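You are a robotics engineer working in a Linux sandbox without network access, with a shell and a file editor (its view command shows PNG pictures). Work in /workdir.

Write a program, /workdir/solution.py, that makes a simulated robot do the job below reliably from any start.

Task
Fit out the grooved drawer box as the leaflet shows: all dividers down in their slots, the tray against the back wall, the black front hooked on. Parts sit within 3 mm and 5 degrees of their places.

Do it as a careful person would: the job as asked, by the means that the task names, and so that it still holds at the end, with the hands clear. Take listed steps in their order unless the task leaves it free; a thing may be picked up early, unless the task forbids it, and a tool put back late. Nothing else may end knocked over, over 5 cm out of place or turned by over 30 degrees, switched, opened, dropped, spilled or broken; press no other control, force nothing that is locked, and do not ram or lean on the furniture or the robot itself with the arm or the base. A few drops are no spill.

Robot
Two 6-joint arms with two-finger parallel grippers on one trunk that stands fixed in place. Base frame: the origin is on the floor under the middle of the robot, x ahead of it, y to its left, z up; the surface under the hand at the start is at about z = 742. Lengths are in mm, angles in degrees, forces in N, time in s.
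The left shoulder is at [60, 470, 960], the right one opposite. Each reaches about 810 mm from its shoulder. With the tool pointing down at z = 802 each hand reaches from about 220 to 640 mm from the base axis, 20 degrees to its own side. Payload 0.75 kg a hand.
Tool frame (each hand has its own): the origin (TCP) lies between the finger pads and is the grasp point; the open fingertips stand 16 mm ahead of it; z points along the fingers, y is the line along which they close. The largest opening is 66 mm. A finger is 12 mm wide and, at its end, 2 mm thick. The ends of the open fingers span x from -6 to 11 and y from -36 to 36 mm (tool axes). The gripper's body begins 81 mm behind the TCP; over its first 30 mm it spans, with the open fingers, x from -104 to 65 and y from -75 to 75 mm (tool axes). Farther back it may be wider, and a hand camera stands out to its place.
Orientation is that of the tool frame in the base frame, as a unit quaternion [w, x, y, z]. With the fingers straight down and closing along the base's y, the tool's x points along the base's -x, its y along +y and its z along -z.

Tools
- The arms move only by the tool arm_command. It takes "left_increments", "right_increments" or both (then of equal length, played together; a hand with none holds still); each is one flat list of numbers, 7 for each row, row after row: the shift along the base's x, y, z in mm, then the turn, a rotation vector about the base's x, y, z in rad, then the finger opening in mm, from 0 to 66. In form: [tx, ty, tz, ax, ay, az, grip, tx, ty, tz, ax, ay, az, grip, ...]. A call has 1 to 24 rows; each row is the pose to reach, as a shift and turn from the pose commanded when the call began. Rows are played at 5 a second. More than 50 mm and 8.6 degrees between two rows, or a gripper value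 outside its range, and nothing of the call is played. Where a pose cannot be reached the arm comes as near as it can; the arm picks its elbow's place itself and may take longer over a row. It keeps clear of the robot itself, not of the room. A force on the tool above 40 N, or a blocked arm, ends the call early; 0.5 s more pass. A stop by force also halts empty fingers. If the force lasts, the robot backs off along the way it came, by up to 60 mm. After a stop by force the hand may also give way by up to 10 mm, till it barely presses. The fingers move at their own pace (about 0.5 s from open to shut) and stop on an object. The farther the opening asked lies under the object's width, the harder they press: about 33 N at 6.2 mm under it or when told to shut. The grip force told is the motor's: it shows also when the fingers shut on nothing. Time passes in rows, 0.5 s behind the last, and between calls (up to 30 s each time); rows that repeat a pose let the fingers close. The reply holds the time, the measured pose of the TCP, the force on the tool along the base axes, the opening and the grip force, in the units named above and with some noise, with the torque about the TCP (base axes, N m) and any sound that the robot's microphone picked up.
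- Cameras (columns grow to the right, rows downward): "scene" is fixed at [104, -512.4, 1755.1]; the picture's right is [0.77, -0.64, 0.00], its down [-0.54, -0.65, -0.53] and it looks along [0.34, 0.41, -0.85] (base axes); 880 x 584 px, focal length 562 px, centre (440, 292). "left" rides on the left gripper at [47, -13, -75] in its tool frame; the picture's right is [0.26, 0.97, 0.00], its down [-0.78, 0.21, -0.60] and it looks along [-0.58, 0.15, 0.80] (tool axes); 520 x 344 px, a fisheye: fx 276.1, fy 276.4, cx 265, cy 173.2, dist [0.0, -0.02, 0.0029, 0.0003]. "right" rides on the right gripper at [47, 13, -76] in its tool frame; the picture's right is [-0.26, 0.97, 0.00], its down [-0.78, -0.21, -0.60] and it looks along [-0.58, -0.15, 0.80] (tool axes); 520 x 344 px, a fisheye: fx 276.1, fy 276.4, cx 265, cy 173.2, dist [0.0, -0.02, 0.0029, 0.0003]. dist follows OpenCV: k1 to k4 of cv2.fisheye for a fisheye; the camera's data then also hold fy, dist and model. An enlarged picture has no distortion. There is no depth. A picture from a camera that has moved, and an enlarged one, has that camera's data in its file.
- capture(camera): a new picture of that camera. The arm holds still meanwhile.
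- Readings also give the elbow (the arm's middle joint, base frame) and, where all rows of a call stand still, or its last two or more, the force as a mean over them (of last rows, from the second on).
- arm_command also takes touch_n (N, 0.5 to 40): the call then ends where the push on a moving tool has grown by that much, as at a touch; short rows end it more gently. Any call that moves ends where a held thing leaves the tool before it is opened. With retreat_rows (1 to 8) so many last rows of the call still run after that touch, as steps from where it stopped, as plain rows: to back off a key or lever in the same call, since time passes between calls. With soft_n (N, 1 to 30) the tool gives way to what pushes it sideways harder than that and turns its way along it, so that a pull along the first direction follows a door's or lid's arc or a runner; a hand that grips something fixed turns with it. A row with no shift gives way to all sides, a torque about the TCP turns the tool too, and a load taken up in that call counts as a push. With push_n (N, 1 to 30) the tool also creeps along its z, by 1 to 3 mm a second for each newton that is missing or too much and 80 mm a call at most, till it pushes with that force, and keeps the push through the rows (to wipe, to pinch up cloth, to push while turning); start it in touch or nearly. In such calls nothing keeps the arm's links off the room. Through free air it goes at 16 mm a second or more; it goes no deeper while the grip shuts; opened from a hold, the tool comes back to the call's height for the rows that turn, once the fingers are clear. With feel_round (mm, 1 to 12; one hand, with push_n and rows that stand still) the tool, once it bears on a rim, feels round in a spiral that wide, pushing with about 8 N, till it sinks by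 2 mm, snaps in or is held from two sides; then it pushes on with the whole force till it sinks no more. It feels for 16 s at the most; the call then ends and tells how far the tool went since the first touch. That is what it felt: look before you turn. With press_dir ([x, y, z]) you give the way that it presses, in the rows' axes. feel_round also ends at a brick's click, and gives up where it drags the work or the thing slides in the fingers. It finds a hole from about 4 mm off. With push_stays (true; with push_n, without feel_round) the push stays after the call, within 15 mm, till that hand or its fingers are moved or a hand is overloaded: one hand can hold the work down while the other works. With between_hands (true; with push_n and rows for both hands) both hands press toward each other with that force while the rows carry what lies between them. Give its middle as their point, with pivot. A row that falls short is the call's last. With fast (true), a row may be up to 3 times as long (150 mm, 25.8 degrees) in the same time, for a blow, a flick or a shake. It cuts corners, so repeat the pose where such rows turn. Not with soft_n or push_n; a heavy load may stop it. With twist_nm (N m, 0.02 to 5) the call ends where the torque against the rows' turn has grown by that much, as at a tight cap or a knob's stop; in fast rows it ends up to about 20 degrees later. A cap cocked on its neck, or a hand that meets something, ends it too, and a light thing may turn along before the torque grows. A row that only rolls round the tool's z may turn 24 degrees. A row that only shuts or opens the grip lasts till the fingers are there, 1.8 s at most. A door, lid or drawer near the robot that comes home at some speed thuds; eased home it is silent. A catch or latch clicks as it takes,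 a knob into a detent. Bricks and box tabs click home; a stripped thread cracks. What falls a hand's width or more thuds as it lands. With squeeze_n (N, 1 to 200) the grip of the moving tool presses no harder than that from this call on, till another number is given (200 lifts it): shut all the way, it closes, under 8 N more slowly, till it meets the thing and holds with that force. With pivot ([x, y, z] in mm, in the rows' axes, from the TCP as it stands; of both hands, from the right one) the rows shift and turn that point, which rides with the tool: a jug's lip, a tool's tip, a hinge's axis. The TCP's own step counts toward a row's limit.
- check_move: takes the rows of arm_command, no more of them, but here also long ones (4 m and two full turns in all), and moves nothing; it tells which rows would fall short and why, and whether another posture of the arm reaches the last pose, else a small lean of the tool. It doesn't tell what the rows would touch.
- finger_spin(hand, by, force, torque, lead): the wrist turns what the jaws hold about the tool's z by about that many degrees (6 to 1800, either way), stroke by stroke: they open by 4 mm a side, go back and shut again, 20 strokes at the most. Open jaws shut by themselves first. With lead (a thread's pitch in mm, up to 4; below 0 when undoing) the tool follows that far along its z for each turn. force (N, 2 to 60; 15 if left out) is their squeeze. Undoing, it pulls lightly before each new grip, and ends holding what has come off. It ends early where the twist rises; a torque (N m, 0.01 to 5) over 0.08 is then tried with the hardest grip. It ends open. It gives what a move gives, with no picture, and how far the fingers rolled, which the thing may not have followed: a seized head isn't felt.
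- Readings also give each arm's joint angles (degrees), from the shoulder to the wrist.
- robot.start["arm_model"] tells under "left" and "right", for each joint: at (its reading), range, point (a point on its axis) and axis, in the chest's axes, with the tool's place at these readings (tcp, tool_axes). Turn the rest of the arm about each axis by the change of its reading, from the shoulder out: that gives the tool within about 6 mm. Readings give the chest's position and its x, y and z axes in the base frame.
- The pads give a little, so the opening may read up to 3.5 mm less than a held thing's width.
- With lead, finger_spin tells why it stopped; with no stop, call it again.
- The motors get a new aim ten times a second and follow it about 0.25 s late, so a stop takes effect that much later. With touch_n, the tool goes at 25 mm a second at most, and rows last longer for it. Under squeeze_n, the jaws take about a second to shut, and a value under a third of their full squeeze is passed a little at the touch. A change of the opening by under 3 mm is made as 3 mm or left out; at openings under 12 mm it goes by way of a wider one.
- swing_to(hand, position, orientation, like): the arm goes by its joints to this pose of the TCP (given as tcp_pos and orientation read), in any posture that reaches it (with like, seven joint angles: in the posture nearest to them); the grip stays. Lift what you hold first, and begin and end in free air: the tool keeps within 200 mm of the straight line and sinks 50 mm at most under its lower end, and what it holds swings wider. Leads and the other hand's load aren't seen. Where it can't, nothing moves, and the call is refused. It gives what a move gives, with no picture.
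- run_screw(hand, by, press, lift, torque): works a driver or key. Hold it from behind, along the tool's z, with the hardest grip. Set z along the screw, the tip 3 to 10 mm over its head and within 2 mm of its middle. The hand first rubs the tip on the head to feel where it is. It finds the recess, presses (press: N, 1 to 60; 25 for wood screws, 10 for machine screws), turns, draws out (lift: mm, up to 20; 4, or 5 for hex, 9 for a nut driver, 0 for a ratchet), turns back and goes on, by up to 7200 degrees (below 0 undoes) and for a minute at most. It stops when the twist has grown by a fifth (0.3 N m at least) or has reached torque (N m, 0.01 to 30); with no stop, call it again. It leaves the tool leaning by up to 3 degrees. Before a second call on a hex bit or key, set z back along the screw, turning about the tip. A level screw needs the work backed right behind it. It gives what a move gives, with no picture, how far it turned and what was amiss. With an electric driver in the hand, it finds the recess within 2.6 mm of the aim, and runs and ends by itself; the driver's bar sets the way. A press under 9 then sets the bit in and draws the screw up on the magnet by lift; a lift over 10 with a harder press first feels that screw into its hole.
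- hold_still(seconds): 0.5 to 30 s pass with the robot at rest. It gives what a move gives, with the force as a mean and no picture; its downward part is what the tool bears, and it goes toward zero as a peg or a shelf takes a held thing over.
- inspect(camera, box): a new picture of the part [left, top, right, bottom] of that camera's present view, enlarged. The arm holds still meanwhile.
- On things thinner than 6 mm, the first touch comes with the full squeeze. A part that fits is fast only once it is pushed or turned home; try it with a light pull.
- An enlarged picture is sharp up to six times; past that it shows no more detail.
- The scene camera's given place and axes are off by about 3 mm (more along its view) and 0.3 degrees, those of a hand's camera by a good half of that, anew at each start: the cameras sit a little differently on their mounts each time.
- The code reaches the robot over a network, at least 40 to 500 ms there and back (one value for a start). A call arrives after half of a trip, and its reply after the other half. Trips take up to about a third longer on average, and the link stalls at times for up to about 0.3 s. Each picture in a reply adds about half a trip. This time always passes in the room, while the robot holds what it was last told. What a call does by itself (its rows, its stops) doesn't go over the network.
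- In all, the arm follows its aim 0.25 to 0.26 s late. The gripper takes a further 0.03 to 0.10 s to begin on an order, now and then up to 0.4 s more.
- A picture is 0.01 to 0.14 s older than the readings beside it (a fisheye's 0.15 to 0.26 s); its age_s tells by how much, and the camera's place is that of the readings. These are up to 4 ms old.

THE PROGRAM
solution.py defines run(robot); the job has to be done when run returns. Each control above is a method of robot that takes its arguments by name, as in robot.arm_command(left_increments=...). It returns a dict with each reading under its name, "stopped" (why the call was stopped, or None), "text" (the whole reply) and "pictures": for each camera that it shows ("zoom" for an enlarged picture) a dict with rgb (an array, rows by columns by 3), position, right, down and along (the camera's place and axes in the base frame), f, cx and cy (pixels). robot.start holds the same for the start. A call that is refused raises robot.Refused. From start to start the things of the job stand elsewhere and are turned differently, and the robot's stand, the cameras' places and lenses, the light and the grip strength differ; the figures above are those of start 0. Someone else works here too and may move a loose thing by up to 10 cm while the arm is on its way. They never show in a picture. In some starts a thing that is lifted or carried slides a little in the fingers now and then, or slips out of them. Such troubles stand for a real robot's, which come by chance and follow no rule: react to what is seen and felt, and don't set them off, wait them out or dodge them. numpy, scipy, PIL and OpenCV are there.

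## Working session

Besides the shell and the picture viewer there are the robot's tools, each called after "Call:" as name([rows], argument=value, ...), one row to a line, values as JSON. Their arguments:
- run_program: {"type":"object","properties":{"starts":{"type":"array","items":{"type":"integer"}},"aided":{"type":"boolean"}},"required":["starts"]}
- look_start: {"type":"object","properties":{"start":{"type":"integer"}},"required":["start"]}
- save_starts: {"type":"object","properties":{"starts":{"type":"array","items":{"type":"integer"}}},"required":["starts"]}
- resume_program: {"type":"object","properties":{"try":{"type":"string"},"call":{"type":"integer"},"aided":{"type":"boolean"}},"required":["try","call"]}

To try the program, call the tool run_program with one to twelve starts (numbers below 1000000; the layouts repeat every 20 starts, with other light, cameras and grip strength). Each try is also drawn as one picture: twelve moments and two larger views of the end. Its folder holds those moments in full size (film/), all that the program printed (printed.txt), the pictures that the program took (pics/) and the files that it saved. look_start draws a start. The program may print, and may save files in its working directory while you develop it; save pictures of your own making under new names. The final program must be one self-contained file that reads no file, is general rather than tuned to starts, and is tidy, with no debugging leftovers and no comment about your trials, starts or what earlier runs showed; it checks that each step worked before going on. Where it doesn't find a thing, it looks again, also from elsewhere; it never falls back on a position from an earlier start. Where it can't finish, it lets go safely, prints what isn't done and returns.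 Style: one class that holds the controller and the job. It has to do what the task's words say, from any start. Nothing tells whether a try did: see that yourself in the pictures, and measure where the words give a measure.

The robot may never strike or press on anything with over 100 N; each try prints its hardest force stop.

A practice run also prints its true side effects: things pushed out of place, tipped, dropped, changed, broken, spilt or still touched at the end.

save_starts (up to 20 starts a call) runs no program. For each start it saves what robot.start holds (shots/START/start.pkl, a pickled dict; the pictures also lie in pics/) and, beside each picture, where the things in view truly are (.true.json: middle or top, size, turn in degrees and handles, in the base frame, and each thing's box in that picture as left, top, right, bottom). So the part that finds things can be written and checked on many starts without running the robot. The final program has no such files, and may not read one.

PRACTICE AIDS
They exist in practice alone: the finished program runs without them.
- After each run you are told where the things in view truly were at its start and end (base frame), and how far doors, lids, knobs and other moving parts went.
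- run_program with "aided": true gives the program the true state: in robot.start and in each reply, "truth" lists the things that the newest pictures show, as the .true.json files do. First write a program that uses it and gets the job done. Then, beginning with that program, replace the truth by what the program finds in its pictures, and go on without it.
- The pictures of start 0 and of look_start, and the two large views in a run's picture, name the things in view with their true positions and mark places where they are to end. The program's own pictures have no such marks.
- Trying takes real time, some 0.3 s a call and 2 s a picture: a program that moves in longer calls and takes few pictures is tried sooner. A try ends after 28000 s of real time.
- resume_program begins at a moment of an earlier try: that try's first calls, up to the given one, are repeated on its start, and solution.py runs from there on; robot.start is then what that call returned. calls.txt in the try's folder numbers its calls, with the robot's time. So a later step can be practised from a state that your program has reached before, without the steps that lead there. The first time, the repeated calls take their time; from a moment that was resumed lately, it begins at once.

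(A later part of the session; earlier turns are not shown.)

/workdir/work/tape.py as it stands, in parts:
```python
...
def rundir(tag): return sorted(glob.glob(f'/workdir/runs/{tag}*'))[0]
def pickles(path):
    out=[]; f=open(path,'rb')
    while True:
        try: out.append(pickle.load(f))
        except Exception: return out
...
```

```bash
cd /workdir/work; cat src/7b_job.py
```

```text
    # ------------------------------------------------------------ taking hold

    def has_stayed(self, name, before, limit):
        change = difference(self.where(name), before)
        return np.linalg.norm(change[:3]) < limit and np.linalg.norm(change[3:]) < limit / 150

    def approach(self, hand, name, grip, way, make_way=True):
        """Brings the open hand before a grip and looks; tells whether the thing is where it was."""
        before, names = self.where(name), self.supports(name)
        self.jaws(hand, 66)
        back = shift(*95 * (before[:3, :3] @ way - UP)) @ before @ grip
        if not self.travel(hand, raised(hand, back, 95, 594), make_way):
            self.misses += 1
            return False
        if self.look(["scene", hand + " camera"], names)[names[0]] < POOR_FIT:
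            if self.frames[names[0]].parent is None:
                self.find(names[0])
            return False
        return self.has_stayed(name, before, 15)

    def take(self, hand, name, grip, hold):
        """Brings the fingers astride a wall and shuts them; tells whether they hold it."""
        before = self.where(name)
        way = before[:3, :3] @ hold.way
        lift = shift(*(hold.depth + 12) * way)
        self.jaws(hand, hold.opening)
        self.glide(hand, lift @ before @ grip, 15)
        self.look([hand + " camera"], self.supports(name))
        if self.has_stayed(name, before, 10):
            goal = self.where(name) @ grip
            self.settle(hand, lift @ goal, 2.0)
            self.glide(hand, goal, 6, learn=False)
            if abs(difference(self.where(hand), goal)[:3] @ way) < 7:
                self.settle(hand, goal, 1.2, tries=2)
            if (abs(difference(self.where(hand), goal)[:3] @ way) < 4
                    and -3.5 < self.jaws(hand, 0) - hold.thickness < 3):
                return True
            self.misses += 1
        self.withdraw(hand, hold.opening, 45 * way)
        return False

    def grasp(self, hand, name, grip, hold, true=None):
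        """Takes hold of a part, which goes with the hand from then on and comes to lie true in it."""
        if not (self.approach(hand, name, grip, hold.way) and self.take(hand, name, grip, hold)):
            return False
        frame, true = self.frames[name], grip if true is None else true
        if frame.parent not in HANDS and not self.fallen:
            frame.origin = frame.parent, frame.local
        off = (inverse(self.where(name) @ grip) @ self.where(hand))[:3, 3] * [1, 0, 1]
        self.add(name, hand, inverse(true @ shift(*off)), np.zeros((6, 6)))
        self.loosen(name, GRIPPED * (4 if self.fallen else 1))
        return True

    def withdraw(self, hand, opening, way):
        self.jaws(hand, opening)
        self.glide(hand, shift(*way) @ self.where(hand), 10, learn=False)

    def drag(self, path):
        """Slides the box along as much of a path as one hold on its walls allows."""
        count, pinches = self.drag_grips(path)
        hands = [pinch.hand for pinch in pinches]
        if not all(self.approach(pinch.hand, "box", pinch.grip, UP, pinch is pinches[0])
                   for pinch in pinches):
            return
        if all(self.take(pinch.hand, "box", pinch.grip, BOX.holds) for pinch in pinches):
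            grip = {hand: inverse(self.where("box")) @ self.where(hand) for hand in hands}
            path = [self.where("box"), *path[1:count]]
            poses = np.array([between(a, b, share) for a, b in zip(path, path[1:]) for share in (0.5, 1)])
            self.follow({hand: self.aim(hand, shift(z=-1) @ poses @ grip[hand]) for hand in hands},
                        learn=False)
            M = between(*[self.where(hand) @ inverse(grip[hand]) for hand in (hands[0], hands[-1])], 0.5)
            self.add("box", None, shift(*M[:2, 3], MAT) @ turn(2, np.arctan2(M[1, 0], M[0, 0])), STANDING)
        holding = [hand for hand in hands if self.arms[hand].grip == 0]
        for hand in holding:
            self.jaws(hand, BOX.holds.opening)
        for hand in holding:
            self.withdraw(hand, BOX.holds.opening, 60 * UP)
        self.jaws(hands[0], 66)
        if self.look(["scene", hands[0] + " camera"], ["box"])["box"] < POOR_FIT:
            self.find("box")

    def shift_box(self, name):
        """Slides the box till this part, and the next ones if possible, can be put in."""
        coming = [name] + [part for part in PARTS if part != name and part not in self.done]
        for attempt in range(7):
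            reachable = self.choose(name) is not None
            path = self.box_route(coming, must_move=not reachable)
            if not path or reachable and attempt > 2:
                return
            self.drag(path)

    def nudge(self, name):
        """Bears on a lying part with the shut fingers and slides it into the open."""
        hand, grip, slide = self.bearing(name)
        if not self.approach(hand, name, grip, self.where(name)[2, :3]):
            return
        start = self.where(name) @ grip
        self.jaws(hand, 0)
        self.glide(hand, shift(z=20) @ start, 15)
        self.settle(hand, shift(z=20) @ start, 2.0)
        steps = [*np.linspace(16 * UP, -BEAR * UP, 6), *np.linspace(0, slide, 16) - BEAR * UP]
        self.follow({hand: self.aim(hand, np.array([shift(*step) @ start for step in steps]))}, learn=False)
        self.withdraw(hand, 0, 60 * UP)
        self.jaws(hand, 66)
        self.add(name, None, shift(*slide) @ self.where(name), FALLEN)

    def make_room(self, name):
        """Frees a fallen part that no hand can get at: slides the box away from it, or else the part."""
        before = self.where("box")
        middle = carry(self.frames[name].local, PARTS[name].shape.edges[:, :3]).mean(0)
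        if abs(middle[0]) > 172 or abs(middle[1]) > 122:
            self.attach(name, None)
            self.shift_box(name)
            self.attach(name, "box")
        if self.has_stayed("box", before, 10):
            self.nudge(name)
        self.seek(name)

    def pick(self, name):
        """Readies the box for a part, takes hold of that and lifts it; gives the hand, or None."""
        in_seat = self.frames[name].parent == PARTS[name].host
        if not (self.fallen or in_seat and self.choose(name)):
            self.shift_box(name)
        option = self.choose(name)
        if option:
            if option.turned:
                self.turn_round(name)
            taken = self.grasp(option.hand, name, option.slanted, PARTS[name].shape.holds, option.grip)
        elif self.fallen:
            option = self.any_grip(name)
            if not option:
                return self.make_room(name)
            taken = self.grasp(option.hand, name, option.grip, option.hold, option.true)
        if not option or not taken:
            return None
        if self.fallen or np.abs(self.ends(name)[:, :2]).max() > 25:
            self.glide(option.hand, shift(z=60) @ self.where(option.hand))
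        return option.hand

    def hand_over(self, name, giver):
        """Passes a held part to the other hand; gives the hand that holds it afterwards."""
        taker = other_hand(giver)
        self.travel(giver, self.meeting(name, giver)[0] @ inverse(self.frames[name].local))
        self.oversee(name, giver)
        M, pinch, grip = self.meeting(name, giver)
        self.travel(giver, M @ inverse(self.frames[name].local))
        if not self.grasp(taker, name, grip, pinch):
            return giver
        self.withdraw(giver, released(self.arms[giver].opening), -70 * self.where(giver)[:3, 2])
        return taker

    def regrip(self, name, hand):
        """Passes a held part from hand to hand, or slides the box, till the part can be put in."""
        for _ in range(6):
            option = self.choose(name)
            if option:
                if option.turned:
                    self.turn_round(name)
                return hand
            if self.options(name, hand) and not self.fallen:
                self.park(hand)
                self.shift_box(name)
            else:
                hand = self.hand_over(name, hand)
        raise RuntimeError(f"the {name} cannot be held so that it goes in")

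    # ------------------------------------------------------------ fitting

    def offsets(self, name, points):
        """How far points of a part are from their seats: along, across and above."""
        plan = PARTS[name]
        return carry(inverse(self.where(plan.host) @ plan.seat) @ self.where(name), points) - points

    def ends(self, name):
        return self.offsets(name, PARTS[name].shape.tips)

    def levers(self, name, points):
        """How much each unknown adds to these offsets."""
        (M, J), K = self.locate(name), self.locate(PARTS[name].host)[1]
        return np.concatenate([(adjoint(inverse(M @ shift(*point))) @ (J - K))[:3] for point in points])

    def confine(self, name):
        """A part that is well down in its slots is off by no more than their play."""
        form, off = PARTS[name].shape, self.ends(name)
        top = off[:, 2].max()
        if top > form.snug or np.abs(off[:, :2]).max() > 8:
            return
        points = np.array([*form.tips, min(form.entry - top, form.height) * UP])
        G, bound = self.levers(name, points), np.zeros(9, bool)
        for _ in range(3):
            off = self.offsets(name, points)
            excess = (off - np.clip(off, *SLOT_LIMITS)).ravel()
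            bound |= excess != 0
            link = self.cov @ G[bound].T
            self.correct(-link @ np.linalg.solve(G[bound] @ link + 0.01 * np.eye(bound.sum()), excess[bound]))
        for row, play in zip(G, np.tile(SLOT_LIMITS[1], 3)):
            link = self.cov @ row
            self.cov -= np.outer(link, link) * max(row @ link - (0.7 * play) ** 2, 0) / (row @ link) ** 2

    def is_seated(self, name):
        off = self.ends(name)
        at_back_wall = name != "tray" or off[:, 1].min() > -1.3
        return off[:, 2].max() < 2 and np.linalg.norm(off.mean(0)) < 2.4 and at_back_wall

    def blur(self, name):
        """How unsure the offsets of a part's tips are."""
        G = self.levers(name, PARTS[name].shape.tips)
        return np.sqrt(np.diag(G @ self.cov @ G.T).max())

    def observe(self, name, hand, touched=False):
        """Looks closely at a part and at what it goes into, and tells whether both were made out.

        A touch may have shifted either.
        """
        names = [*self.supports(PARTS[name].host), name]
        cameras = [other_hand(hand) + " camera", "scene"]
        self.loosen(name, TOUCHED if touched else CARRIED)
        for host in names[:-1] if touched else ():
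            self.loosen(host, NUDGED)
        scores = self.look_closely(cameras, names)
        if scores["box"] < SURE_FIT or scores[name] < POOR_FIT:
            scores = self.look(cameras, names)
        if scores["box"] < POOR_FIT:
            self.find("box")
        return min(scores["box"], scores[name]) > POOR_FIT

    def oversee(self, name, hand, elsewhere=False):
        """Has the free hand take up a good viewpoint and look; tries others if the part is not made out."""
        for attempt in range(3):
            self.watch(other_hand(hand), name, elsewhere or attempt > 0)
            self.look([other_hand(hand) + " camera"], ["box", name])
            if self.observe(name, hand):
                return True
        return False

    def carrying(self, name, height, aside=(0.0, 0.0)):
        """The tool's pose that puts a held part so far above and beside its seat."""
        plan = PARTS[name]
        return self.where(plan.host) @ plan.seat @ shift(*aside, height) @ inverse(self.frames[name].local)

    def hover(self, name, hand, aside):
        """Brings a held part level and close over the rim, by sight."""
        rim = PARTS[name].shape.entry
        for attempt in range(6):
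            off = self.ends(name) - [*aside, rim]
            low = off[:, 2].min()
            if low > 2 and np.abs(off[:, :2]).max() < 2.5 + attempt / 2 and off[:, 2].max() < 14:
                return
            if low < 2:
                self.glide(hand, shift(z=11 - low) @ self.where(hand), 5)
            self.glide(hand, self.carrying(name, rim + 10, aside))
            self.observe(name, hand, touched=low < 2)

    def pass_level(self, name, hand, level, aside):
        """Runs up to a height till the readings show the part true over its slots, then goes on down."""
        def path(heights):
            return {hand: self.aim(hand, np.array([self.carrying(name, level + h, aside) for h in heights]))}

        for attempt in range(10):
            self.arms[hand].onward = None
            if not self.follow(path([9, 12, 12, 9, 6.5, 4]), pause=False):
                return
            miss = np.abs(self.ends(name)[:, :2] - aside).max(0)
            if (miss < np.multiply((0.4, 0.8), 1 + attempt / 8)).all():
                break
        self.follow(path([1.5, -1, -3.5, -6, -8]), learn=False)

    def lower(self, name, hand, aside):
        """Takes a held part down to its seat, step by step.

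        An end that lags rubs or rests on something: the part is then levelled, led a little farther
        from that end's wall, and run up to that height again.
        """
        rim, lean, setbacks, before = PARTS[name].shape.entry, 0.0, 0, np.inf
        while setbacks < 8:
            heights = self.ends(name)[:, 2]
            top, lag = heights.max(), heights[1] - heights[0]
            if top < min(2 + 0.5 * setbacks, 3.5):
                return True
            if top < min(rim - 3, before - 2) and abs(lag) < 3.5:
                step = 7 if top > rim - 7 else 16
                self.glide(hand, self.carrying(name, top - step if top > step + 3 else -2, (lean, aside)),
                           3, learn=False)
            else:
                if top < rim + 2:
                    setbacks += 1
                    lean = (np.clip(lean - 0.4 * np.sign(lag), -1.2, 1.2) if abs(lag) > 2
                            else (0, 0, 0.5, -0.5)[setbacks % 4])
                    self.glide(hand, self.carrying(name, top + 2, (lean, aside)), 3, learn=False)
                    if top > rim - 6 or setbacks % 2 == 0:
                        self.oversee(name, hand, elsewhere=True)
                        top = self.ends(name)[:, 2].max()
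                        self.glide(hand, self.carrying(name, top, (lean, aside)), 3, learn=False)
                elif np.isfinite(before):
                    setbacks += 1
                if top > rim - 6:
                    top = rim
                    self.hover(name, hand, (lean, aside))
                self.pass_level(name, hand, top, (lean, aside))
            before = top
            self.observe(name, hand, touched=True)
            if self.blur(name) > 1.4:
                self.oversee(name, hand, elsewhere=True)
        return False

    def insert(self, name, hand):
        """Carries a part over its seat, unless it is there, puts it in and lets go."""
        plan = PARTS[name]
        form = plan.shape
        aside = -5.0 if name == "tray" else 0.0
        if np.abs(self.ends(name)[:, :2]).max() > 25 or self.ends(name)[:, 2].max() > form.entry + 40:
            self.travel(hand, self.carrying(name, form.entry + 30, (0, -12 if name == "front" else aside)))
        if not self.oversee(name, hand):
            raise RuntimeError(f"the {name} cannot be made out in the hand")
        if self.ends(name)[:, 2].min() > form.entry:
            self.hover(name, hand, (0, aside))
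            if self.blur(name) > 0.7:
                self.oversee(name, hand, elsewhere=True)
        if not self.lower(name, hand, aside) and self.ends(name)[:, 2].max() > form.entry - 8:
            return
        if name == "tray":
            self.glide(hand, self.carrying(name, 0, (0, 3)), 3, learn=False)
            self.observe(name, hand, touched=True)
        self.attach(name, plan.host)
        self.withdraw(hand, form.holds.thickness + LET_GO, 70 * UP)
        if not (self.observe(name, hand, touched=True) and self.is_seated(name)):
            self.oversee(name, hand, elsewhere=True)

    def place(self, name):
        """Fetches a part and fits it, till it is seen to sit in its place."""
        self.misses, self.fallen = 0, None
        for attempt in range(12):
            try:
                hand = self.frames[name].parent
                if hand not in HANDS:
                    if self.misses and attempt % 2 == 0:
                        self.seek(name)
                    hand = self.pick(name)
                if hand:
                    self.insert(name, self.regrip(name, hand))
            except InterruptedError as slip:
                print(f"The {name} slipped out of the fingers.")
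                self.withdraw(*slip.args, PARTS[name].shape.holds.thickness + LET_GO, 70 * UP)
                self.seek(name)
            if self.frames[name].parent == PARTS[name].host and self.is_seated(name):
                self.done.append(name)
                return
        raise RuntimeError(f"the {name} did not go in")
```

```bash
cd /workdir/work; cat dev.py; cat sol_drop3.py; cat sol_res.py; cat dig.sh; cat ed.py; cat fits.py; cat n1.py
```

```text
"""Development harness: builds main.py from src/, logs calls, draws fits."""
import glob, os, pickle, sys, time, json, zlib
import numpy as np, cv2
np.set_printoptions(precision=2,suppress=True,linewidth=220)
def build(dst='/workdir/work/main.py'):
    open(dst,'w').write(''.join(open(f).read() for f in sorted(glob.glob('/workdir/work/src/*.py'))))
def load(path):
    import importlib.util
    spec=importlib.util.spec_from_file_location('main',path); m=importlib.util.module_from_spec(spec); sys.modules['main']=m; spec.loader.exec_module(m); return m
class Tap:
    """wraps the robot: keeps truth away from the program, records the replies"""
    def __init__(s,robot,n=0):
        s._r=robot; s.Refused=robot.Refused; s.truth=[]; s.n=n; s.f=open('calls.pkl','wb'); s.last={}
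        s.start=s._take('start',{'base':n},robot.start)
    def _take(s,name,kw,r):
        r=dict(r); 
        for t in r.get('truth') or []: pass
        if r.get('truth'): s.truth=r['truth']+[t for t in s.truth if t['centre'] not in [x['centre'] for x in r['truth']]][:20]
        if 'clock' in r: s.last=r
        small=dict(r); small['pictures']={k:{**p,'rgb':p['rgb'] if name=='start' else None} for k,p in (r.get('pictures') or {}).items()}
        pickle.dump((name,kw,small),s.f); s.f.flush()
        if r.get('stopped'): log('STOPPED',s.n,name,r['stopped'])
        return r
    def __getattr__(s,name):
        def call(**kw):
            s.n+=1
            try: r=getattr(s._r,name)(**kw)
            except s.Refused as e:
                pickle.dump((name,kw,str(e)),s.f); log('REFUSED',s.n,name,e); raise
            return s._take(name,kw,r)
        return call
LOG=None
def log(*a):
    global LOG
    if LOG is None: LOG=open('log.txt','w')
    print(*a,file=LOG,flush=True)
def overlay(m,view,edges,worth=None):
    im=np.ascontiguousarray(np.clip((view.rgb/255.)**.75*255,0,255).astype(np.uint8))
    for k,(a,b) in enumerate(zip(m.pixels(view,edges[:,:3]-.35*edges[:,3:6]),m.pixels(view,edges[:,:3]+.35*edges[:,3:6]))):
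        col=(0,255,255) if worth is None or worth[k]>.4 else (255,0,255)
        cv2.line(im,tuple(np.rint(a*16).astype(int)),tuple(np.rint(b*16).astype(int)),col,1,cv2.LINE_AA,4)
    return im
def instrument(m,save=True):
    F=m.DrawerFitter; os.makedirs('fits',exist_ok=True)
    def wrap(name,after=None,before=None):
        if not hasattr(F,name): return
        old=getattr(F,name)
        def new(self,*a,**k):
            if before: before(self,*a,**k)
            t=time.process_time(); r=old(self,*a,**k)
            if after: after(self,r,time.process_time()-t,*a,**k)
            return r
        setattr(F,name,new)
    def photo(self,r,t,camera,points):
        if r: r.n=self.robot.n; r.drawn=[]
    wrap('photograph',photo)
    def match(self,r,t,views,name,suspect=None,doubt=None):
        if not views: return
        tag=' '.join(f'#{v.n}{v.camera[0]}' for v in (r.views if r else views))
        if r is None: log(f'    {tag} {name}: hidden'); return
        M=self.where(name); R=M[:3,:3]
        log(f'    {tag} {name}{"" if doubt is None else " wide" if suspect==name else " arm"}: {r.score:.2f} n{r.count} d{(r.twist[:3]@R).round(1)}{np.degrees(r.twist[3:]@R).round(1)}')
        if save:
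            mv=m.motion(r.twist,M[:3,3])
            for view,e in self.sights(r.views,name,mv):
                e=m.carry_edges(mv,e); w=m.edge_offsets(view,e,1.0)[1]
                pickle.dump((view.n,name,m.pixels(view,e[:,:3]-.35*e[:,3:6]).astype(np.float32),m.pixels(view,e[:,:3]+.35*e[:,3:6]).astype(np.float32),w.astype(np.float16),r.score,view.pose,mv@M),open('fits/all.pkl','ab'))
    def snap(self,views,names):
        views=list(filter(None,views))
        if save:
            fr={k:{**vars(v),'shape':None} for k,v in self.frames.items()}
            pickle.dump(dict(frames=fr,cov=self.cov.astype(np.float64),arms=self.arms,done=list(self.done),fixtures=self.fixtures,mat=self.nearest,fallen=self.fallen,views=[(v.n,v.camera,v.f,v.centre) for v in views],names=names),open(f'fits/s{views[0].n if views else 0}.pkl','wb'))
    wrap('study',before=snap)
    wrap('match',match)
    def brief(a): return ' '.join(x if isinstance(x,str) else str(x[:3,3].round(0)) if getattr(x,'shape',0)==(4,4) else f'{len(x)} to {x[-1][:2,3].round(0)} {np.degrees(np.arctan2(x[-1][1,0],x[-1][0,0])):.0f}' if isinstance(x,list) and x and getattr(x[0],'shape',0)==(4,4) else str(x)[:40] for x in a)
    for name in ('travel','watch','find','pick','insert','drag','anchor','place','seek','hand_over','calibrate','review','hover','pass_level','make_room','nudge'):
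        wrap(name,before=lambda self,*a,_n=name,**k:log(f'[{self.robot.n} t{self.robot.last.get("clock",0):.0f}] {_n}',brief(a)),
             after=(lambda self,r,t,*a,_n=name,**k:log(f'   {_n} ->',r if isinstance(r,(bool,str,np.bool_,type(None))) else '',f'{t:.1f}s')) if name in ('pick','insert','drag','hand_over') else None)
    def sk(self,r,t,name):
        M=self.where(name); c=(M@m.shift(z=m.PARTS[name].shape.height/2))[:3,3]
        T=min(self.robot.truth or [dict(centre=[0,0,0])],key=lambda x:np.linalg.norm(x['centre']-c))
        log('   seek ->',self.frames[name].parent,self.fallen,c.round(0),f'tilt {np.degrees(np.arccos(M[2,2])):.0f} truth',T.get('name'),T['centre'],T.get('tilt'),f'{t:.1f}s')
    wrap('seek',sk)
    wrap('bearing',lambda self,r,t,name:log('   bearing',r[0],'tip',(r[1]@m.FINGERTIP)[:3,3].round(0),'z',r[1][:3,2].round(2),'slide',r[2].round(0),f'{t:.1f}s'))
    wrap('any_grip',lambda self,r,t,name,*a:a or log('   any_grip None') if a or not r else log(f'   any_grip {r.hand} cost {r.cost:.1f} tip',(r.grip@m.FINGERTIP)[:3,3].round(0),'z',r.grip[:3,2].round(2),'w',r.hold.thickness,f'{t:.1f}s'))
    wrap('meeting',lambda self,r,t,name,g:log('   meeting at',r[0][:3,3].round(0),'tip',(r[2]@m.FINGERTIP)[:3,3].round(0),'z',r[2][:3,2].round(2),'w',r[1].thickness,'tools',(r[0]@m.inverse(self.frames[name].local))[:3,2].round(2),(r[0]@r[2])[:3,2].round(2),f'{t:.1f}s'))
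    wrap('weigh_side',lambda self,r,t,views,name:log(f'      side {name} {self.frames[name].side:.1f}'))
    def rt(self,r,t,hand,goal):
        if r[0]>5:
            T=np.array([self.frames[hand+' base'].local@m.forward(hand,q+self.frames[hand+' joints'].local) for q in r[1]]); g=self.clearance(hand,T,self.obstacles(hand))
            log(f'      route lack {r[0]:.0f} rows {len(r[1])} gaps {g[0]:.0f} {g.min():.0f}@{g.argmin()} {g[-1]:.0f}')
    wrap('route',rt)
    def settle(self,r,t,hand,goal,*a,**k):
        d=m.difference(self.where(hand),goal); log(f'    [{self.robot.n}] settle {r} {d[:3].round(1)} {np.degrees(d[3:]).round(2)} F{self.robot.last[hand+"_ft_force"]}')
    wrap('settle',settle)
    wrap('jaws',lambda self,r,t,hand,o:o<10 and log(f'    [{self.robot.n}] jaws {hand} {r} {self.robot.last[hand+"_grip_force"]}N'))
    def offs(self,r,t,name,hand,*a,**k):
        P=m.PARTS[name]; D=m.inverse(self.where(P.host)@P.seat)@self.where(name); r=self.ends(name)
        g=(m.inverse(self.where(name))@self.where(hand)@m.FINGERTIP)
        log(f'    [{self.robot.n}] ends {name} {r[0].round(1)} {r[1].round(1)} roll {np.degrees(D[2,1]):.1f} grip {g[:3,3].round(1)} p{np.degrees(np.arcsin(g[0,2])):.1f} r{np.degrees(g[1,2]):.1f} y{np.degrees(g[1,0]):.1f} F{self.robot.last[hand+"_ft_force"]}')
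    wrap('observe',offs)
    def fol(self,r,t,paths,learn=True,pause=True):
        if not pause:
            h=list(paths)[0]; e=self.ends(self.held(h)); log(f'      [{self.robot.n}] run-up {e[0].round(1)} {e[1].round(1)}')
    wrap('follow',fol)
    def pre(self,name,hand,touched=False):
        if touched: e=self.ends(name); log(f'      [{self.robot.n}] read {e[0].round(1)} {e[1].round(1)}')
    wrap('observe',before=pre)
def state(m,f):
    for n in f.things():
        M=f.where(n); log(f'  {n}: {M[:3,3].round(1)} yaw {np.degrees(np.arctan2(M[1,0],M[0,0])):.1f} tilt {np.degrees(np.arccos(min(1,M[2,2]))):.1f} in {f.frames[n].parent} side {f.frames[n].side:.0f}')
    for h in m.HANDS: log(' ',h,'offsets',np.degrees(f.frames[h+' joints'].local),'sag',np.degrees(f.arms[h].sag),'fric',np.degrees(f.arms[h].friction))
    log('  mat',f.nearest,'leaflet',(-f.fixtures[-2][:,3]@f.fixtures[-2][:,:3]-100*f.fixtures[-2][0,:3]).round(0),f.fixtures[-2][:,4])
def start(robot,path='/workdir/work/main.py'):
    import shutil; shutil.copy(path,'main.py')
    m=load('main.py'); instrument(m); f=m.DrawerFitter(Tap(robot)); return m,f
def restore(m,run,n):
    """a fitter in the state of snapshot n of a run, with that look's views"""
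    import tape; from PIL import Image; from types import SimpleNamespace as R
    run=tape.rundir(run); calls,F=tape.files(run); S=pickle.load(open(f'{run}/fits/s{n}.pkl','rb'))
    first=calls[0][2] if calls[0][2].get('pictures') else pickle.load(open(run+'/first.pkl','rb'))
    f=m.DrawerFitter(R(start=first)); f.first=first
    f.cov=S['cov']; f.done=S['done']; f.fixtures=S['fixtures']; f.nearest=S["mat"]
    for h in m.HANDS: vars(f.arms[h]).update(vars(S['arms'][h]))
    shapes={'box':m.BOX,**m.HOLDERS,**{k:v.shape for k,v in m.PARTS.items()}}
    f.frames={k:R(**{**v,'shape':shapes.get(k)}) for k,v in S['frames'].items()}
    for k,p in m.PARTS.items():
        if not hasattr(f.frames[k],'origin'): f.frames[k].origin=(p.holder,p.stored if p.holder else m.NOT_FOUND)
    f.fallen=S.get('fallen',False)
    views=[]; base=calls[0][1].get('base',0)
    for k,cam,foc,c in S['views']:
        v=m.make_view(cam,{**calls[k-base][2]['pictures']['zoom'],'rgb':np.array(Image.open(F[k-base]).convert('RGB'))},f.where(cam)); v.n=k; views.append(v)
    return f,views,S['names']
def resume(robot,run,n,call,path='/workdir/work/main.py'):
    import shutil; shutil.copy(path,'main.py')
    m=load('main.py'); instrument(m); f,views,names=restore(m,run,n); f.robot=Tap(robot,call); pickle.dump(f.first,open('first.pkl','wb'))
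    f.study(views,names); return m,f
if __name__=='__main__': build()
import sys; sys.path.insert(0,'/workdir/work')
import dev, drops, numpy as np
def run(robot):
    m,f=dev.start(robot); n=drops.number(); rng=np.random.default_rng(n); pick=f.pick
    kinds={name:rng.choice(['lift','carry','none'],p=[.5,.25,.25]) for name in m.PARTS} if n>211 else {}
    todo={k for k,v in kinds.items() if v=='lift'}
    def staged(name):
        hand=pick(name)
        if hand and name in todo and not f.fallen:
            todo.remove(name); M=f.where(name); a=f.arms[hand]
            side=rng.choice([-1,1])*rng.uniform(4,14)*(2 if name=='front' else 1)
            f.glide(hand,M@m.shift(rng.normal(0,8),side,0)@m.turn(0,rng.normal(0,6)*m.DEG)@m.turn(2,rng.normal(0,2)*m.DEG)@m.inverse(M)@f.where(hand))
            dev.log(f'[{f.robot.n} t0] DROP lift',name,round(side))
            a.grip=m.PARTS[name].shape.holds.thickness+10; f.play({hand:[m.joints(hand,a.command)]*2}); f.jaws(hand,0); f.rest()
        return hand
    f.pick=staged
    drops.arm(m,f,{k:(2,rng.uniform(.1,.6)) for k,v in kinds.items() if v=='carry'})
    try: f.work()
    finally: dev.state(m,f)
import sys; sys.path.insert(0,'/workdir/work')
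import dev, drops, numpy as np
CASES={180:('029_start180',174,179,'long divider 1',(504,252)),
       183:('029_start183',207,212,'long divider 2',(501,294)),
       199:('029_start199',276,281,'front',(496,-316)),
       188:('029_start188',103,108,'long divider 1',(462,274))}
def run(robot):
    r,n,call,name,xy=CASES[drops.number()]
    m,f=dev.resume(robot,r,n,call)
    P=m.PARTS[name]; M=f.where(P.holder)@P.stored; M[:3,3]=*xy,790
    f.add(name,None,M,m.FALLEN)
    old=f.pick
    def first(name):
        f.pick=old; f.seek(name)
    f.pick=first
    try: f.place(name); print('ok')
    finally: dev.state(m,f)
# dig.sh RUN: digest of recovery steps
grep -E "DROP|FAIL|seek|any_grip|STOPPED|bearing|make_room|nudge|drag|hand_over|meeting|jaws|REFUSED|\] place" ../runs/$1/log.txt | cut -c1-${2:-150}
def sub(path,old,new,count=1):
    path='/workdir/work/src/'+path
    s=open(path).read(); assert old in s,(path,old); open(path,'w').write(s.replace(old,new,count))
def fn(path,name,new):
    """replaces the method or function of that name"""
    import re
    path='/workdir/work/src/'+path; s=open(path).read()
    m=re.search(r'^( *)def '+name+r'\(.*?(?=^\1(?:def |# ---|@|class )|^(?:def |class |# ---)|\Z)',s,re.M|re.S); assert m,name
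    old=m.group(0); tail=old[len(old.rstrip('\n')):]
    open(path,'w').write(s.replace(old,new.strip('\n')+tail if new else ''))
"""python3 fits.py RUN n1 n2 ... [-c cols] [-s scale] [-raw]"""
import sys,pickle,glob,numpy as np,cv2
from PIL import Image
from mont import mont
a=sys.argv[1:]; cols=3; sc=1.0; raw='-raw' in a
if raw: a.remove('-raw')
if '-c' in a: i=a.index('-c'); cols=int(a[i+1]); del a[i:i+2]
if '-s' in a: i=a.index('-s'); sc=float(a[i+1]); del a[i:i+2]
run=glob.glob(f'/workdir/runs/{a[0]}*')[0]; recs=[]
f=open(run+'/fits/all.pkl','rb')
while True:
    try: recs.append(pickle.load(f))
    except EOFError: break
import tape; F=tape.numbered(run)
ims=[]
for n in map(int,a[1:]):
    im=np.array(Image.open(F[n]).convert('RGB')); im=np.clip((im/255.)**.75*255,0,255).astype(np.uint8)
    im=cv2.resize(im,None,fx=sc,fy=sc,interpolation=cv2.INTER_CUBIC if sc>1 else cv2.INTER_AREA); best={}
    for r in recs:
        if r[0]==n and r[5]>best.get(r[1],[0]*6)[5]: best[r[1]]=r
    for r in ([] if raw else best.values()):
        for p,q,w in zip(*r[2:5]): cv2.line(im,tuple(np.rint(((p+.5)*sc-.5)*16).astype(int)),tuple(np.rint(((q+.5)*sc-.5)*16).astype(int)),(0,255,255) if w>.4 else (255,0,255),1,cv2.LINE_AA,4)
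    cv2.putText(im,f'#{n} '+' '.join(f'{k[:5]} {r[5]:.2f}' for k,r in best.items()),(4,14),0,.45,(255,255,255),1); ims.append(im)
mont(ims,'/workdir/work/v.png',min(cols,len(ims)))
import tape,sys,re,numpy as np
np.set_printoptions(precision=1,suppress=True,linewidth=200)
for tag in sys.argv[1:]:
    run=tape.rundir(tag); calls=tape.pickles(run+'/calls.pkl'); base=calls[0][1].get('base',0); k=0
    for i,(name,kw,r) in enumerate(calls):
        inc=kw.get('left_increments') if isinstance(kw,dict) else None
        if name=='arm_command' and inc and len(inc)==24*7 and inc[6]==0 and abs(inc[23*7+2]+26)<12 and calls[i-1][2]['left_opening']<1:
            k+=1
            if k>3: break
            a,b,c=calls[i-1][2],r,calls[i+1][2]
            print(tag,i+base,'cmd',np.array(inc[21*7:21*7+3]),'moved',np.subtract(b['left_tcp_pos'],a['left_tcp_pos']),'F',a['left_ft_force'],b['left_ft_force'],c['left_ft_force'])
```

```bash
cd /workdir/work; ls ../runs/035_start215 ../runs/035_start215/fits | head -40; tail -30 ../runs/035_start215/log.txt | cut -c1-200; df -h /workdir | tail -1
```

```text
../runs/035_start215:
__pycache__
calls.pkl
calls.txt
film
film.png
fits
log.txt
main.py
pics
printed.txt
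solution.py

../runs/035_start215/fits:
all.pkl
s107.pkl
s112.pkl
s117.pkl
s132.pkl
s134.pkl
s139.pkl
s148.pkl
s153.pkl
s158.pkl
s163.pkl
s168.pkl
s173.pkl
s179.pkl
s186.pkl
s191.pkl
s196.pkl
s202.pkl
s214.pkl
s219.pkl
s224.pkl
s240.pkl
s249.pkl
s254.pkl
s269.pkl
s271.pkl
    #940l #941r tray divider 1: 0.19 n96 d[-14.   -4.7  -2.5][ 7.3 -1.6  1.7]
    #940l #941r tray divider 1: 0.42 n73 d[ 0.  -2.1 -4.2][ 5.6 -0.2 -1.5]
    #940l #941r tray divider 1: 0.38 n80 d[-7.6  5.2  1.3][ 3.3 -1.1  1.1]
    #940l #941r #942s tray divider 1: 0.47 n109 d[-2.  -0.3 -4. ][ 0.4 -0.2 -0.5]
    #940l #941r #942s tray divider 1: 0.46 n116 d[-0.4  0.3 -0.9][0.3 1.1 0.5]
    #940l #941r #942s tray divider 1: 0.37 n106 d[5.4 0.6 1.6][4.8 0.8 0.3]
    #940l #941r #942s tray divider 1: 0.35 n106 d[ 5.6  1.3 -1.6][ 4.2 -0.7 -0.6]
    #940l #941r tray divider 1: 0.43 n96 d[-0.1  0.2 -1. ][-0.1  1.2 -0.1]
    #940l #941r tray divider 1: 0.44 n96 d[ 0.6 -0.3  1. ][-0.  -1.5  0. ]
    #940l #941r #942s tray divider 1: 0.49 n123 d[ 0.4 -0.5  0.4][2.3 0.1 0.4]
    #940l #941r #942s tray divider 1: 0.47 n124 d[ 0.2  0.7 -0.3][1.8 0.2 0.3]
[945 t1975] travel left [ 262.  564. 1020.]
[950 t2000] travel right [ 188. -652. 1020.]
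  box: [ 424.3 -158.5  741.9] yaw 3.9 tilt 0.1 in None side 29
  tray: [ 528.6 -149.7  792.2] yaw -86.0 tilt 0.2 in box side 0
  divider rack: [589.2 263.  740. ] yaw -4.4 tilt 0.2 in None side 0
  front holder: [ 481.8 -390.4  739.9] yaw 176.6 tilt 0.2 in None side 0
  small holder: [ 418.1 -547.5  739.9] yaw 150.6 tilt 0.1 in None side 0
  long divider 1: [ 427.8 -195.   749.7] yaw 3.8 tilt 0.2 in box side 0
  long divider 2: [ 422.7 -121.3  749.9] yaw 3.9 tilt 0.2 in box side 0
  cross divider 1: [ 520.7 -152.7  750.3] yaw 94.0 tilt 0.3 in box side -0
  cross divider 2: [ 456.7 -157.3  750. ] yaw 93.9 tilt 0.2 in box side -0
  short divider 1: [ 395.7 -199.8  750.3] yaw -86.2 tilt 0.6 in box side 29
  short divider 2: [ 326.3 -125.9  749.5] yaw 93.9 tilt 0.3 in box side 25
  tray divider 1: [ 453.  -749.9  758.6] yaw -8.9 tilt 109.5 in box side -0
  tray divider 2: [ 428.8 -528.3  747.9] yaw 150.6 tilt 0.1 in small holder side 0
  front: [ 481.8 -390.3  747.9] yaw 176.6 tilt 0.2 in front holder side 0
  left offsets [ 0.43 -0.45  0.18 -2.96 -1.68 -2.82] sag [ 0.03  1.15  0.45 -0.01  0.    0.07] fric [0.17 0.9  0.41 0.23 0.37 0.24]
  right offsets [-0.49 -0.   -0.12 -0.33  2.02 -1.27] sag [ 0.04  0.63  0.54  0.02 -0.05  0.03] fric [0.15 0.91 0.42 0.28 0.3  0.29]
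  mat 386.58592725315407 leaflet [ 746. -149.  805.] [100.   219.78  65.  ]
/dev/vda        252G   16G   67G  19% /
```

```bash
cd /workdir/runs; for r in 029_* 030_* 035_*; do echo "== $r"; grep -E "\] seek|seek ->" $r/log.txt | cut -c1-170; done 2>/dev/null | head -220
```

```text
== 029_start180
[154 t440] seek long divider 1
   seek -> box True [506. 253. 763.] tilt 90 truth long divider [504.0, 252.0, 765.0] 90 12.2s
[198 t545] seek long divider 2
   seek -> box True [516. 262. 770.] tilt 90 truth long divider [515.0, 260.0, 771.0] 90 3.2s
[377 t884] seek front
   seek -> box True [ 516. -381.  782.] tilt 87 truth hook-on drawer front [515.0, -382.0, 782.0] 87 3.7s
== 029_start183
[96 t280] seek long divider 1
   seek -> box True [489. 220. 783.] tilt 0 truth long divider [487.0, 224.0, 783.0] 0 5.8s
[197 t476] seek long divider 2
   seek -> box True [503. 291. 765.] tilt 90 truth long divider [501.0, 294.0, 765.0] 90 5.7s
[268 t650] seek front
   seek -> front holder False [ 458. -278.  806.] tilt 0 truth hook-on drawer front [457.0, -274.0, 805.0] 0 3.1s
[302 t728] seek front
   seek -> box True [ 467. -252.  824.] tilt 0 truth hook-on drawer front [466.0, -247.0, 825.0] 0 3.4s
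== 029_start188
[98 t274] seek long divider 1
   seek -> box True [465. 274. 765.] tilt 88 truth long divider [462.0, 274.0, 765.0] 90 6.0s
[130 t356] seek long divider 2
   seek -> box True [453. 279. 771.] tilt 90 truth long divider [450.0, 280.0, 771.0] 90 5.2s
== 029_start194
[105 t313] seek long divider 1
   seek -> box True [426. 230. 764.] tilt 89 truth long divider [423.0, 232.0, 765.0] 90 5.8s
[136 t387] seek long divider 2
   seek -> box True [423. 272. 783.] tilt 0 truth long divider [421.0, 274.0, 783.0] 0 5.5s
[268 t636] seek front
== 029_start196
[96 t278] seek long divider 1
[165 t449] seek long divider 2
   seek -> box True [524. 318. 765.] tilt 90 truth long divider [518.0, 318.0, 765.0] 90 5.9s
== 029_start199
[97 t290] seek long divider 1
   seek -> box True [481. 272. 784.] tilt 1 truth long divider [480.0, 272.0, 783.0] 0 5.2s
[195 t491] seek long divider 2
   seek -> box True [467. 313. 765.] tilt 91 truth long divider [465.0, 313.0, 765.0] 90 3.5s
[269 t679] seek front
   seek -> box True [ 497. -316.  778.] tilt 87 truth hook-on drawer front [496.0, -316.0, 780.0] 87 3.2s
== 030_start200
== 030_start201
== 030_start202
== 030_start203
== 030_start204
== 030_start205
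== 030_start206
== 030_start207
== 030_start208
== 030_start209
== 030_start210
== 030_start211
== 035_start203
== 035_start211
== 035_start212
[98 t295] seek long divider 1
   seek -> box long divider 1 [516. 212. 830.] tilt 90 truth long divider [524.0, 209.0, 830.0] 90 4.1s
[277 t676] seek long divider 2
   seek -> box long divider 2 [559. 384. 764.] tilt 90 truth long divider [569.0, 379.0, 765.0] 90 3.7s
[304 t768] seek long divider 2
   seek -> box long divider 2 [565. 350. 765.] tilt 91 truth long divider [576.0, 346.0, 765.0] 90 6.9s
[486 t1152] seek cross divider 1
   seek -> box cross divider 1 [540. 374. 764.] tilt 90 truth cross divider [551.0, 369.0, 765.0] 90 5.8s
[721 t1674] seek short divider 1
   seek -> box short divider 1 [549. 484. 778.] tilt 11 truth short divider [558.0, 486.0, 769.0] 0 3.5s
[820 t1855] seek short divider 2
   seek -> divider rack None [554. 531. 769.] tilt 0 truth short divider [555.0, 526.0, 769.0] 0 3.3s
[1031 t2277] seek tray divider 1
== 035_start213
[89 t269] seek long divider 1
   seek -> box long divider 1 [457. 169. 804.] tilt 90 truth long divider [461.0, 169.0, 802.0] 90 7.9s
[237 t646] seek long divider 2
   seek -> box long divider 2 [473. 159. 808.] tilt 84 truth long divider [476.0, 158.0, 808.0] 84 3.7s
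[934 t2036] seek cross divider 1
   seek -> box cross divider 1 [574. 417. 767.] tilt 86 truth cross divider [578.0, 415.0, 765.0] 90 5.4s
[959 t2135] seek cross divider 1
   seek -> box cross divider 1 [573. 412. 765.] tilt 90 truth cross divider [576.0, 410.0, 765.0] 90 4.6s
[981 t2222] seek cross divider 1
   seek -> box cross divider 1 [572. 407. 766.] tilt 86 truth cross divider [576.0, 405.0, 765.0] 90 5.1s
[1003 t2311] seek cross divider 1
   seek -> box cross divider 1 [572. 407. 765.] tilt 90 truth cross divider [576.0, 405.0, 765.0] 90 4.9s
[1026 t2402] seek cross divider 1
   seek -> box cross divider 1 [573. 405. 765.] tilt 90 truth cross divider [576.0, 405.0, 765.0] 90 5.2s
[1049 t2498] seek cross divider 1
   seek -> box cross divider 1 [573. 402. 766.] tilt 90 truth cross divider [576.0, 401.0, 765.0] 90 7.3s
[1072 t2590] seek cross divider 1
   seek -> box cross divider 1 [574. 400. 765.] tilt 90 truth cross divider [576.0, 401.0, 765.0] 90 4.9s
[1099 t2651] seek cross divider 1
   seek -> box cross divider 1 [572. 401. 765.] tilt 90 truth cross divider [575.0, 399.0, 765.0] 90 5.0s
[1121 t2733] seek cross divider 1
   seek -> box cross divider 1 [572. 400. 765.] tilt 90 truth cross divider [575.0, 399.0, 765.0] 90 4.7s
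[1144 t2827] seek cross divider 1
   seek -> box cross divider 1 [573. 399. 765.] tilt 90 truth cross divider [575.0, 399.0, 765.0] 90 4.1s
[1167 t2917] seek cross divider 1
   seek -> box cross divider 1 [573. 399. 765.] tilt 88 truth cross divider [575.0, 399.0, 765.0] 90 4.6s
[1308 t3267] seek cross divider 2
   seek -> box cross divider 2 [585. 458. 766.] tilt 89 truth cross divider [589.0, 457.0, 765.0] 90 4.2s
[1438 t3593] seek short divider 1
   seek -> box short divider 1 [595. 498. 766.] tilt 90 truth short divider [599.0, 498.0, 765.0] 90 4.5s
[1463 t3687] seek short divider 1
   seek -> box short divider 1 [595. 492. 765.] tilt 90 truth short divider [599.0, 491.0, 765.0] 90 3.4s
[1482 t3754] seek short divider 1
   seek -> box short divider 1 [595. 488. 765.] tilt 90 truth short divider [598.0, 486.0, 765.0] 90 4.4s
[1503 t3828] seek short divider 1
   seek -> box short divider 1 [595. 489. 765.] tilt 90 truth short divider [599.0, 490.0, 765.0] 90 3.4s
[1522 t3894] seek short divider 1
   seek -> box short divider 1 [596. 491. 765.] tilt 90 truth short divider [599.0, 491.0, 765.0] 90 3.5s
[1542 t3967] seek short divider 1
   seek -> box short divider 1 [595. 485. 765.] tilt 90 truth short divider [598.0, 486.0, 765.0] 90 3.3s
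[1562 t4035] seek short divider 1
   seek -> box short divider 1 [594. 484. 765.] tilt 88 truth short divider [598.0, 483.0, 765.0] 90 3.7s
[1583 t4104] seek short divider 1
   seek -> box short divider 1 [594. 482. 765.] tilt 90 truth short divider [597.0, 480.0, 765.0] 90 3.9s
[1605 t4178] seek short divider 1
   seek -> box short divider 1 [593. 480. 765.] tilt 90 truth short divider [597.0, 480.0, 765.0] 90 3.4s
[1624 t4247] seek short divider 1
   seek -> box short divider 1 [592. 479. 766.] tilt 90 truth short divider [591.0, 480.0, 769.0] 0 4.5s
[1938 t4989] seek tray divider 1
   seek -> box tray divider 1 [ 418. -391.  743.] tilt 90 truth tray divider [417.0, -392.0, 743.0] 90 4.2s
[2045 t5279] seek tray divider 2
   seek -> box tray divider 2 [ 371. -325.  760.] tilt 91 truth tray divider [372.0, -325.0, 758.0] 90 4.4s
[2225 t5739] seek front
   seek -> box front [ 475. -310.  773.] tilt 87 truth hook-on drawer front [475.0, -312.0, 774.0] 87 5.4s
== 035_start214
[95 t270] seek long divider 1
== 035_start215
[233 t492] seek long divider 2
   seek -> box long divider 2 [589. 210. 782.] tilt 0 truth long divider [586.0, 213.0, 783.0] 0 4.7s
[514 t952] seek short divider 1
   seek -> box short divider 1 [556. 218. 762.] tilt 88 truth short divider [552.0, 221.0, 762.0] 88 4.7s
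[637 t1257] seek short divider 2
   seek -> box short divider 2 [612. 376. 768.] tilt 91 truth short divider [608.0, 381.0, 766.0] 89 4.2s
[814 t1685] seek tray
   seek -> None None [ 621. -512.  755.] tilt 0 truth top tray [624.0, -507.0, 755.0] 0 3.8s
[898 t1839] seek tray divider 1
== 035_start216
[167 t427] seek long divider 2
   seek -> box long divider 2 [485. 231. 760.] tilt 1 truth long divider [480.0, 231.0, 761.0] 0 4.0s
[294 t664] seek cross divider 1
   seek -> divider rack None [513. 345. 769.] tilt 0 truth cross divider [508.0, 345.0, 769.0] 0 3.3s
[325 t745] seek cross divider 1
   seek -> box cross divider 1 [513. 362. 766.] tilt 91 truth cross divider [508.0, 360.0, 765.0] 90 3.4s
[347 t824] seek cross divider 1
   seek -> box cross divider 1 [513. 358. 765.] tilt 90 truth cross divider [508.0, 357.0, 765.0] 90 4.0s
[370 t919] seek cross divider 1
   seek -> box cross divider 1 [514. 358. 765.] tilt 90 truth cross divider [509.0, 357.0, 765.0] 90 5.1s
[393 t1014] seek cross divider 1
   seek -> box cross divider 1 [513. 358. 765.] tilt 90 truth cross divider [509.0, 357.0, 765.0] 90 4.8s
[416 t1106] seek cross divider 1
   seek -> box cross divider 1 [514. 358. 767.] tilt 90 truth cross divider [509.0, 357.0, 765.0] 90 5.3s
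[439 t1199] seek cross divider 1
   seek -> box cross divider 1 [514. 359. 765.] tilt 90 truth cross divider [509.0, 358.0, 765.0] 90 4.8s
[462 t1292] seek cross divider 1
   seek -> box cross divider 1 [514. 359. 765.] tilt 90 truth cross divider [510.0, 358.0, 765.0] 90 4.8s
[486 t1383] seek cross divider 1
   seek -> box cross divider 1 [515. 359. 765.] tilt 90 truth cross divider [510.0, 358.0, 765.0] 90 5.2s
[508 t1471] seek cross divider 1
   seek -> box cross divider 1 [515. 360. 766.] tilt 90 truth cross divider [511.0, 359.0, 765.0] 90 5.0s
[530 t1558] seek cross divider 1
   seek -> box cross divider 1 [520. 392. 811.] tilt 11 truth cross divider [514.0, 387.0, 769.0] 0 4.4s
== 035_start217
[172 t436] seek long divider 2
   seek -> box long divider 2 [425. 108. 848.] tilt 0 truth long divider [430.0, 107.0, 848.0] 0 4.5s
[286 t693] seek cross divider 1
   seek -> box cross divider 1 [410.  99. 826.] tilt 13 truth cross divider [415.0, 97.0, 826.0] 13 3.9s
[440 t1022] seek cross divider 2
   seek -> box cross divider 2 [411. 131. 820.] tilt 53 truth cross divider [416.0, 129.0, 820.0] 52 5.4s
[543 t1222] seek short divider 1
   seek -> box short divider 1 [506. 378. 788.] tilt 8 truth short divider [512.0, 378.0, 783.0] 0 4.4s
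[741 t1623] seek tray
   seek -> box tray [ 456. -351.  878.] tilt 0 truth top tray [461.0, -353.0, 878.0] 0 6.5s
[837 t1819] seek tray divider 1
   seek -> box tray divider 1 [ 287. -559.  745.] tilt 95 truth tray divider [292.0, -560.0, 743.0] 90 7.2s
[1069 t2377] seek front
   seek -> box front [ 401. -500.  765.] tilt 89 truth hook-on drawer front [406.0, -502.0, 766.0] 89 10.4s
```

```bash
cd /workdir/work; cat tape.py; cat drops.py; cat cases.py | head -60; python3 - <<'E'
import tape
calls=tape.pickles(tape.rundir('035_start215')+'/calls.pkl')
for t in calls[941][2]['truth'][:14]: print(t)
E
```

```text
import pickle,glob
def rundir(tag): return sorted(glob.glob(f'/workdir/runs/{tag}*'))[0]
def pickles(path):
    out=[]; f=open(path,'rb')
    while True:
        try: out.append(pickle.load(f))
        except Exception: return out
def files(run):
    calls=pickles(run+'/calls.pkl'); ns=[i for i,c in enumerate(calls) if c[0]=='inspect' and isinstance(c[2],dict)]
    fs=sorted(glob.glob(run+'/pics/*_zoom.png'),key=lambda f:int(f.split('/')[-1].split('_')[0]))
    return calls,dict(zip(ns,fs[len(fs)-len(ns):] if len(fs)>len(ns) else fs))

def numbered(run):
    calls,F=files(run); base=calls[0][1].get('base',0)
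    return {k+base:v for k,v in F.items()}
"""dev only: lets a part fall at a chosen moment"""
import os,re,dev,numpy as np
def arm(m,f,plan):
    """plan: {part: (phase, share)}; phase 1 lift, 2 carry, 3 coming down to the rim"""
    old=f.follow; count={}
    def follow(paths,learn=True,pause=True):
        hand=list(paths)[0]; name=f.held(hand)
        if name in plan:
            count[name]=count.get(name,0)+1; phase,share=plan[name]
            if count[name]==phase:
                del plan[name]; path=list(paths[hand]); k=max(1,int(len(path)*share)); a=f.arms[hand]
                old({hand:path[:k]},False,False); a.grip=m.PARTS[name].shape.holds.thickness+8
                dev.log(f'[{f.robot.n} t0] DROP',name,f.where(name)[:3,3].round(0))
                old({hand:(path[k:]+[path[-1]])[:1]},False,False); a.onward=None; f.jaws(hand,0)
        return old(paths,learn,pause)
    f.follow=follow
def number(): return int(re.search(r'start(\d+)',os.getcwd())[1])
import tape,re,glob,numpy as np,cv2
from PIL import Image
rows=[]
for s in (86,87,90,93,94):
    run=tape.rundir(f'021_start{s}'); calls,F=tape.files(run); n=int(re.search(r'CASE (\d+)',open(run+'/log.txt').read())[1])
    row=[]
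    for k in range(n-3,n):
        im=np.zeros((330,500,3),np.uint8)
        if k in F:
            a=np.array(Image.open(F[k]).convert('RGB')); f=min(500/a.shape[1],330/a.shape[0]); a=cv2.resize(a,None,fx=f,fy=f,interpolation=cv2.INTER_AREA); im[:a.shape[0],:a.shape[1]]=a[:330,:500]
        row.append(im)
    rows.append(np.hstack(row))
Image.fromarray(np.vstack(rows)).save('v.png')
{'name': 'grooved drawer box', 'centre': [424.0, -156.0, 784.0], 'size': [344.0, 244.0, 85.0], 'yaw': 4.0, 'tilt': 0, 'foot_top_z': [742.0, 827.0]}
{'name': 'long divider', 'centre': [427.0, -192.0, 771.0], 'size': [328.0, 6.0, 42.0], 'yaw': 5.0, 'tilt': 0, 'foot_top_z': [750.0, 792.0]}
{'name': 'cross divider', 'centre': [520.0, -148.0, 771.0], 'size': [228.0, 6.0, 42.0], 'yaw': -86.0, 'tilt': 0, 'foot_top_z': [750.0, 792.0]}
{'name': 'short divider', 'centre': [396.0, -198.0, 771.0], 'size': [147.0, 6.0, 42.0], 'yaw': -86.0, 'tilt': 1, 'foot_top_z': [750.0, 792.0]}
{'name': 'long divider', 'centre': [421.0, -119.0, 771.0], 'size': [328.0, 6.0, 42.0], 'yaw': 5.0, 'tilt': 0, 'foot_top_z': [750.0, 792.0]}
{'name': 'cross divider', 'centre': [456.0, -153.0, 771.0], 'size': [228.0, 6.0, 42.0], 'yaw': -86.0, 'tilt': 0, 'foot_top_z': [750.0, 792.0]}
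{'name': 'short divider', 'centre': [325.0, -123.0, 771.0], 'size': [147.0, 6.0, 42.0], 'yaw': 94.0, 'tilt': 0, 'foot_top_z': [750.0, 792.0]}
{'name': 'top tray', 'centre': [528.0, -146.0, 807.0], 'size': [110.0, 217.0, 30.0], 'yaw': -176.0, 'tilt': 0, 'foot_top_z': [792.0, 822.0]}
{'name': 'tray divider', 'centre': [432.0, -525.0, 761.0], 'size': [101.0, 6.0, 26.0], 'yaw': -29.0, 'tilt': 0, 'foot_top_z': [748.0, 774.0]}
{'name': 'tray divider', 'centre': [482.0, -577.0, 743.0], 'size': [101.0, 6.0, 26.0], 'yaw': 45.0, 'tilt': 90, 'foot_top_z': [740.0, 746.0]}
{'name': 'hook-on drawer front', 'centre': [484.0, -386.0, 805.0], 'size': [53.0, 270.0, 115.0], 'yaw': -93.0, 'tilt': 0, 'foot_top_z': [748.0, 863.0]}
```

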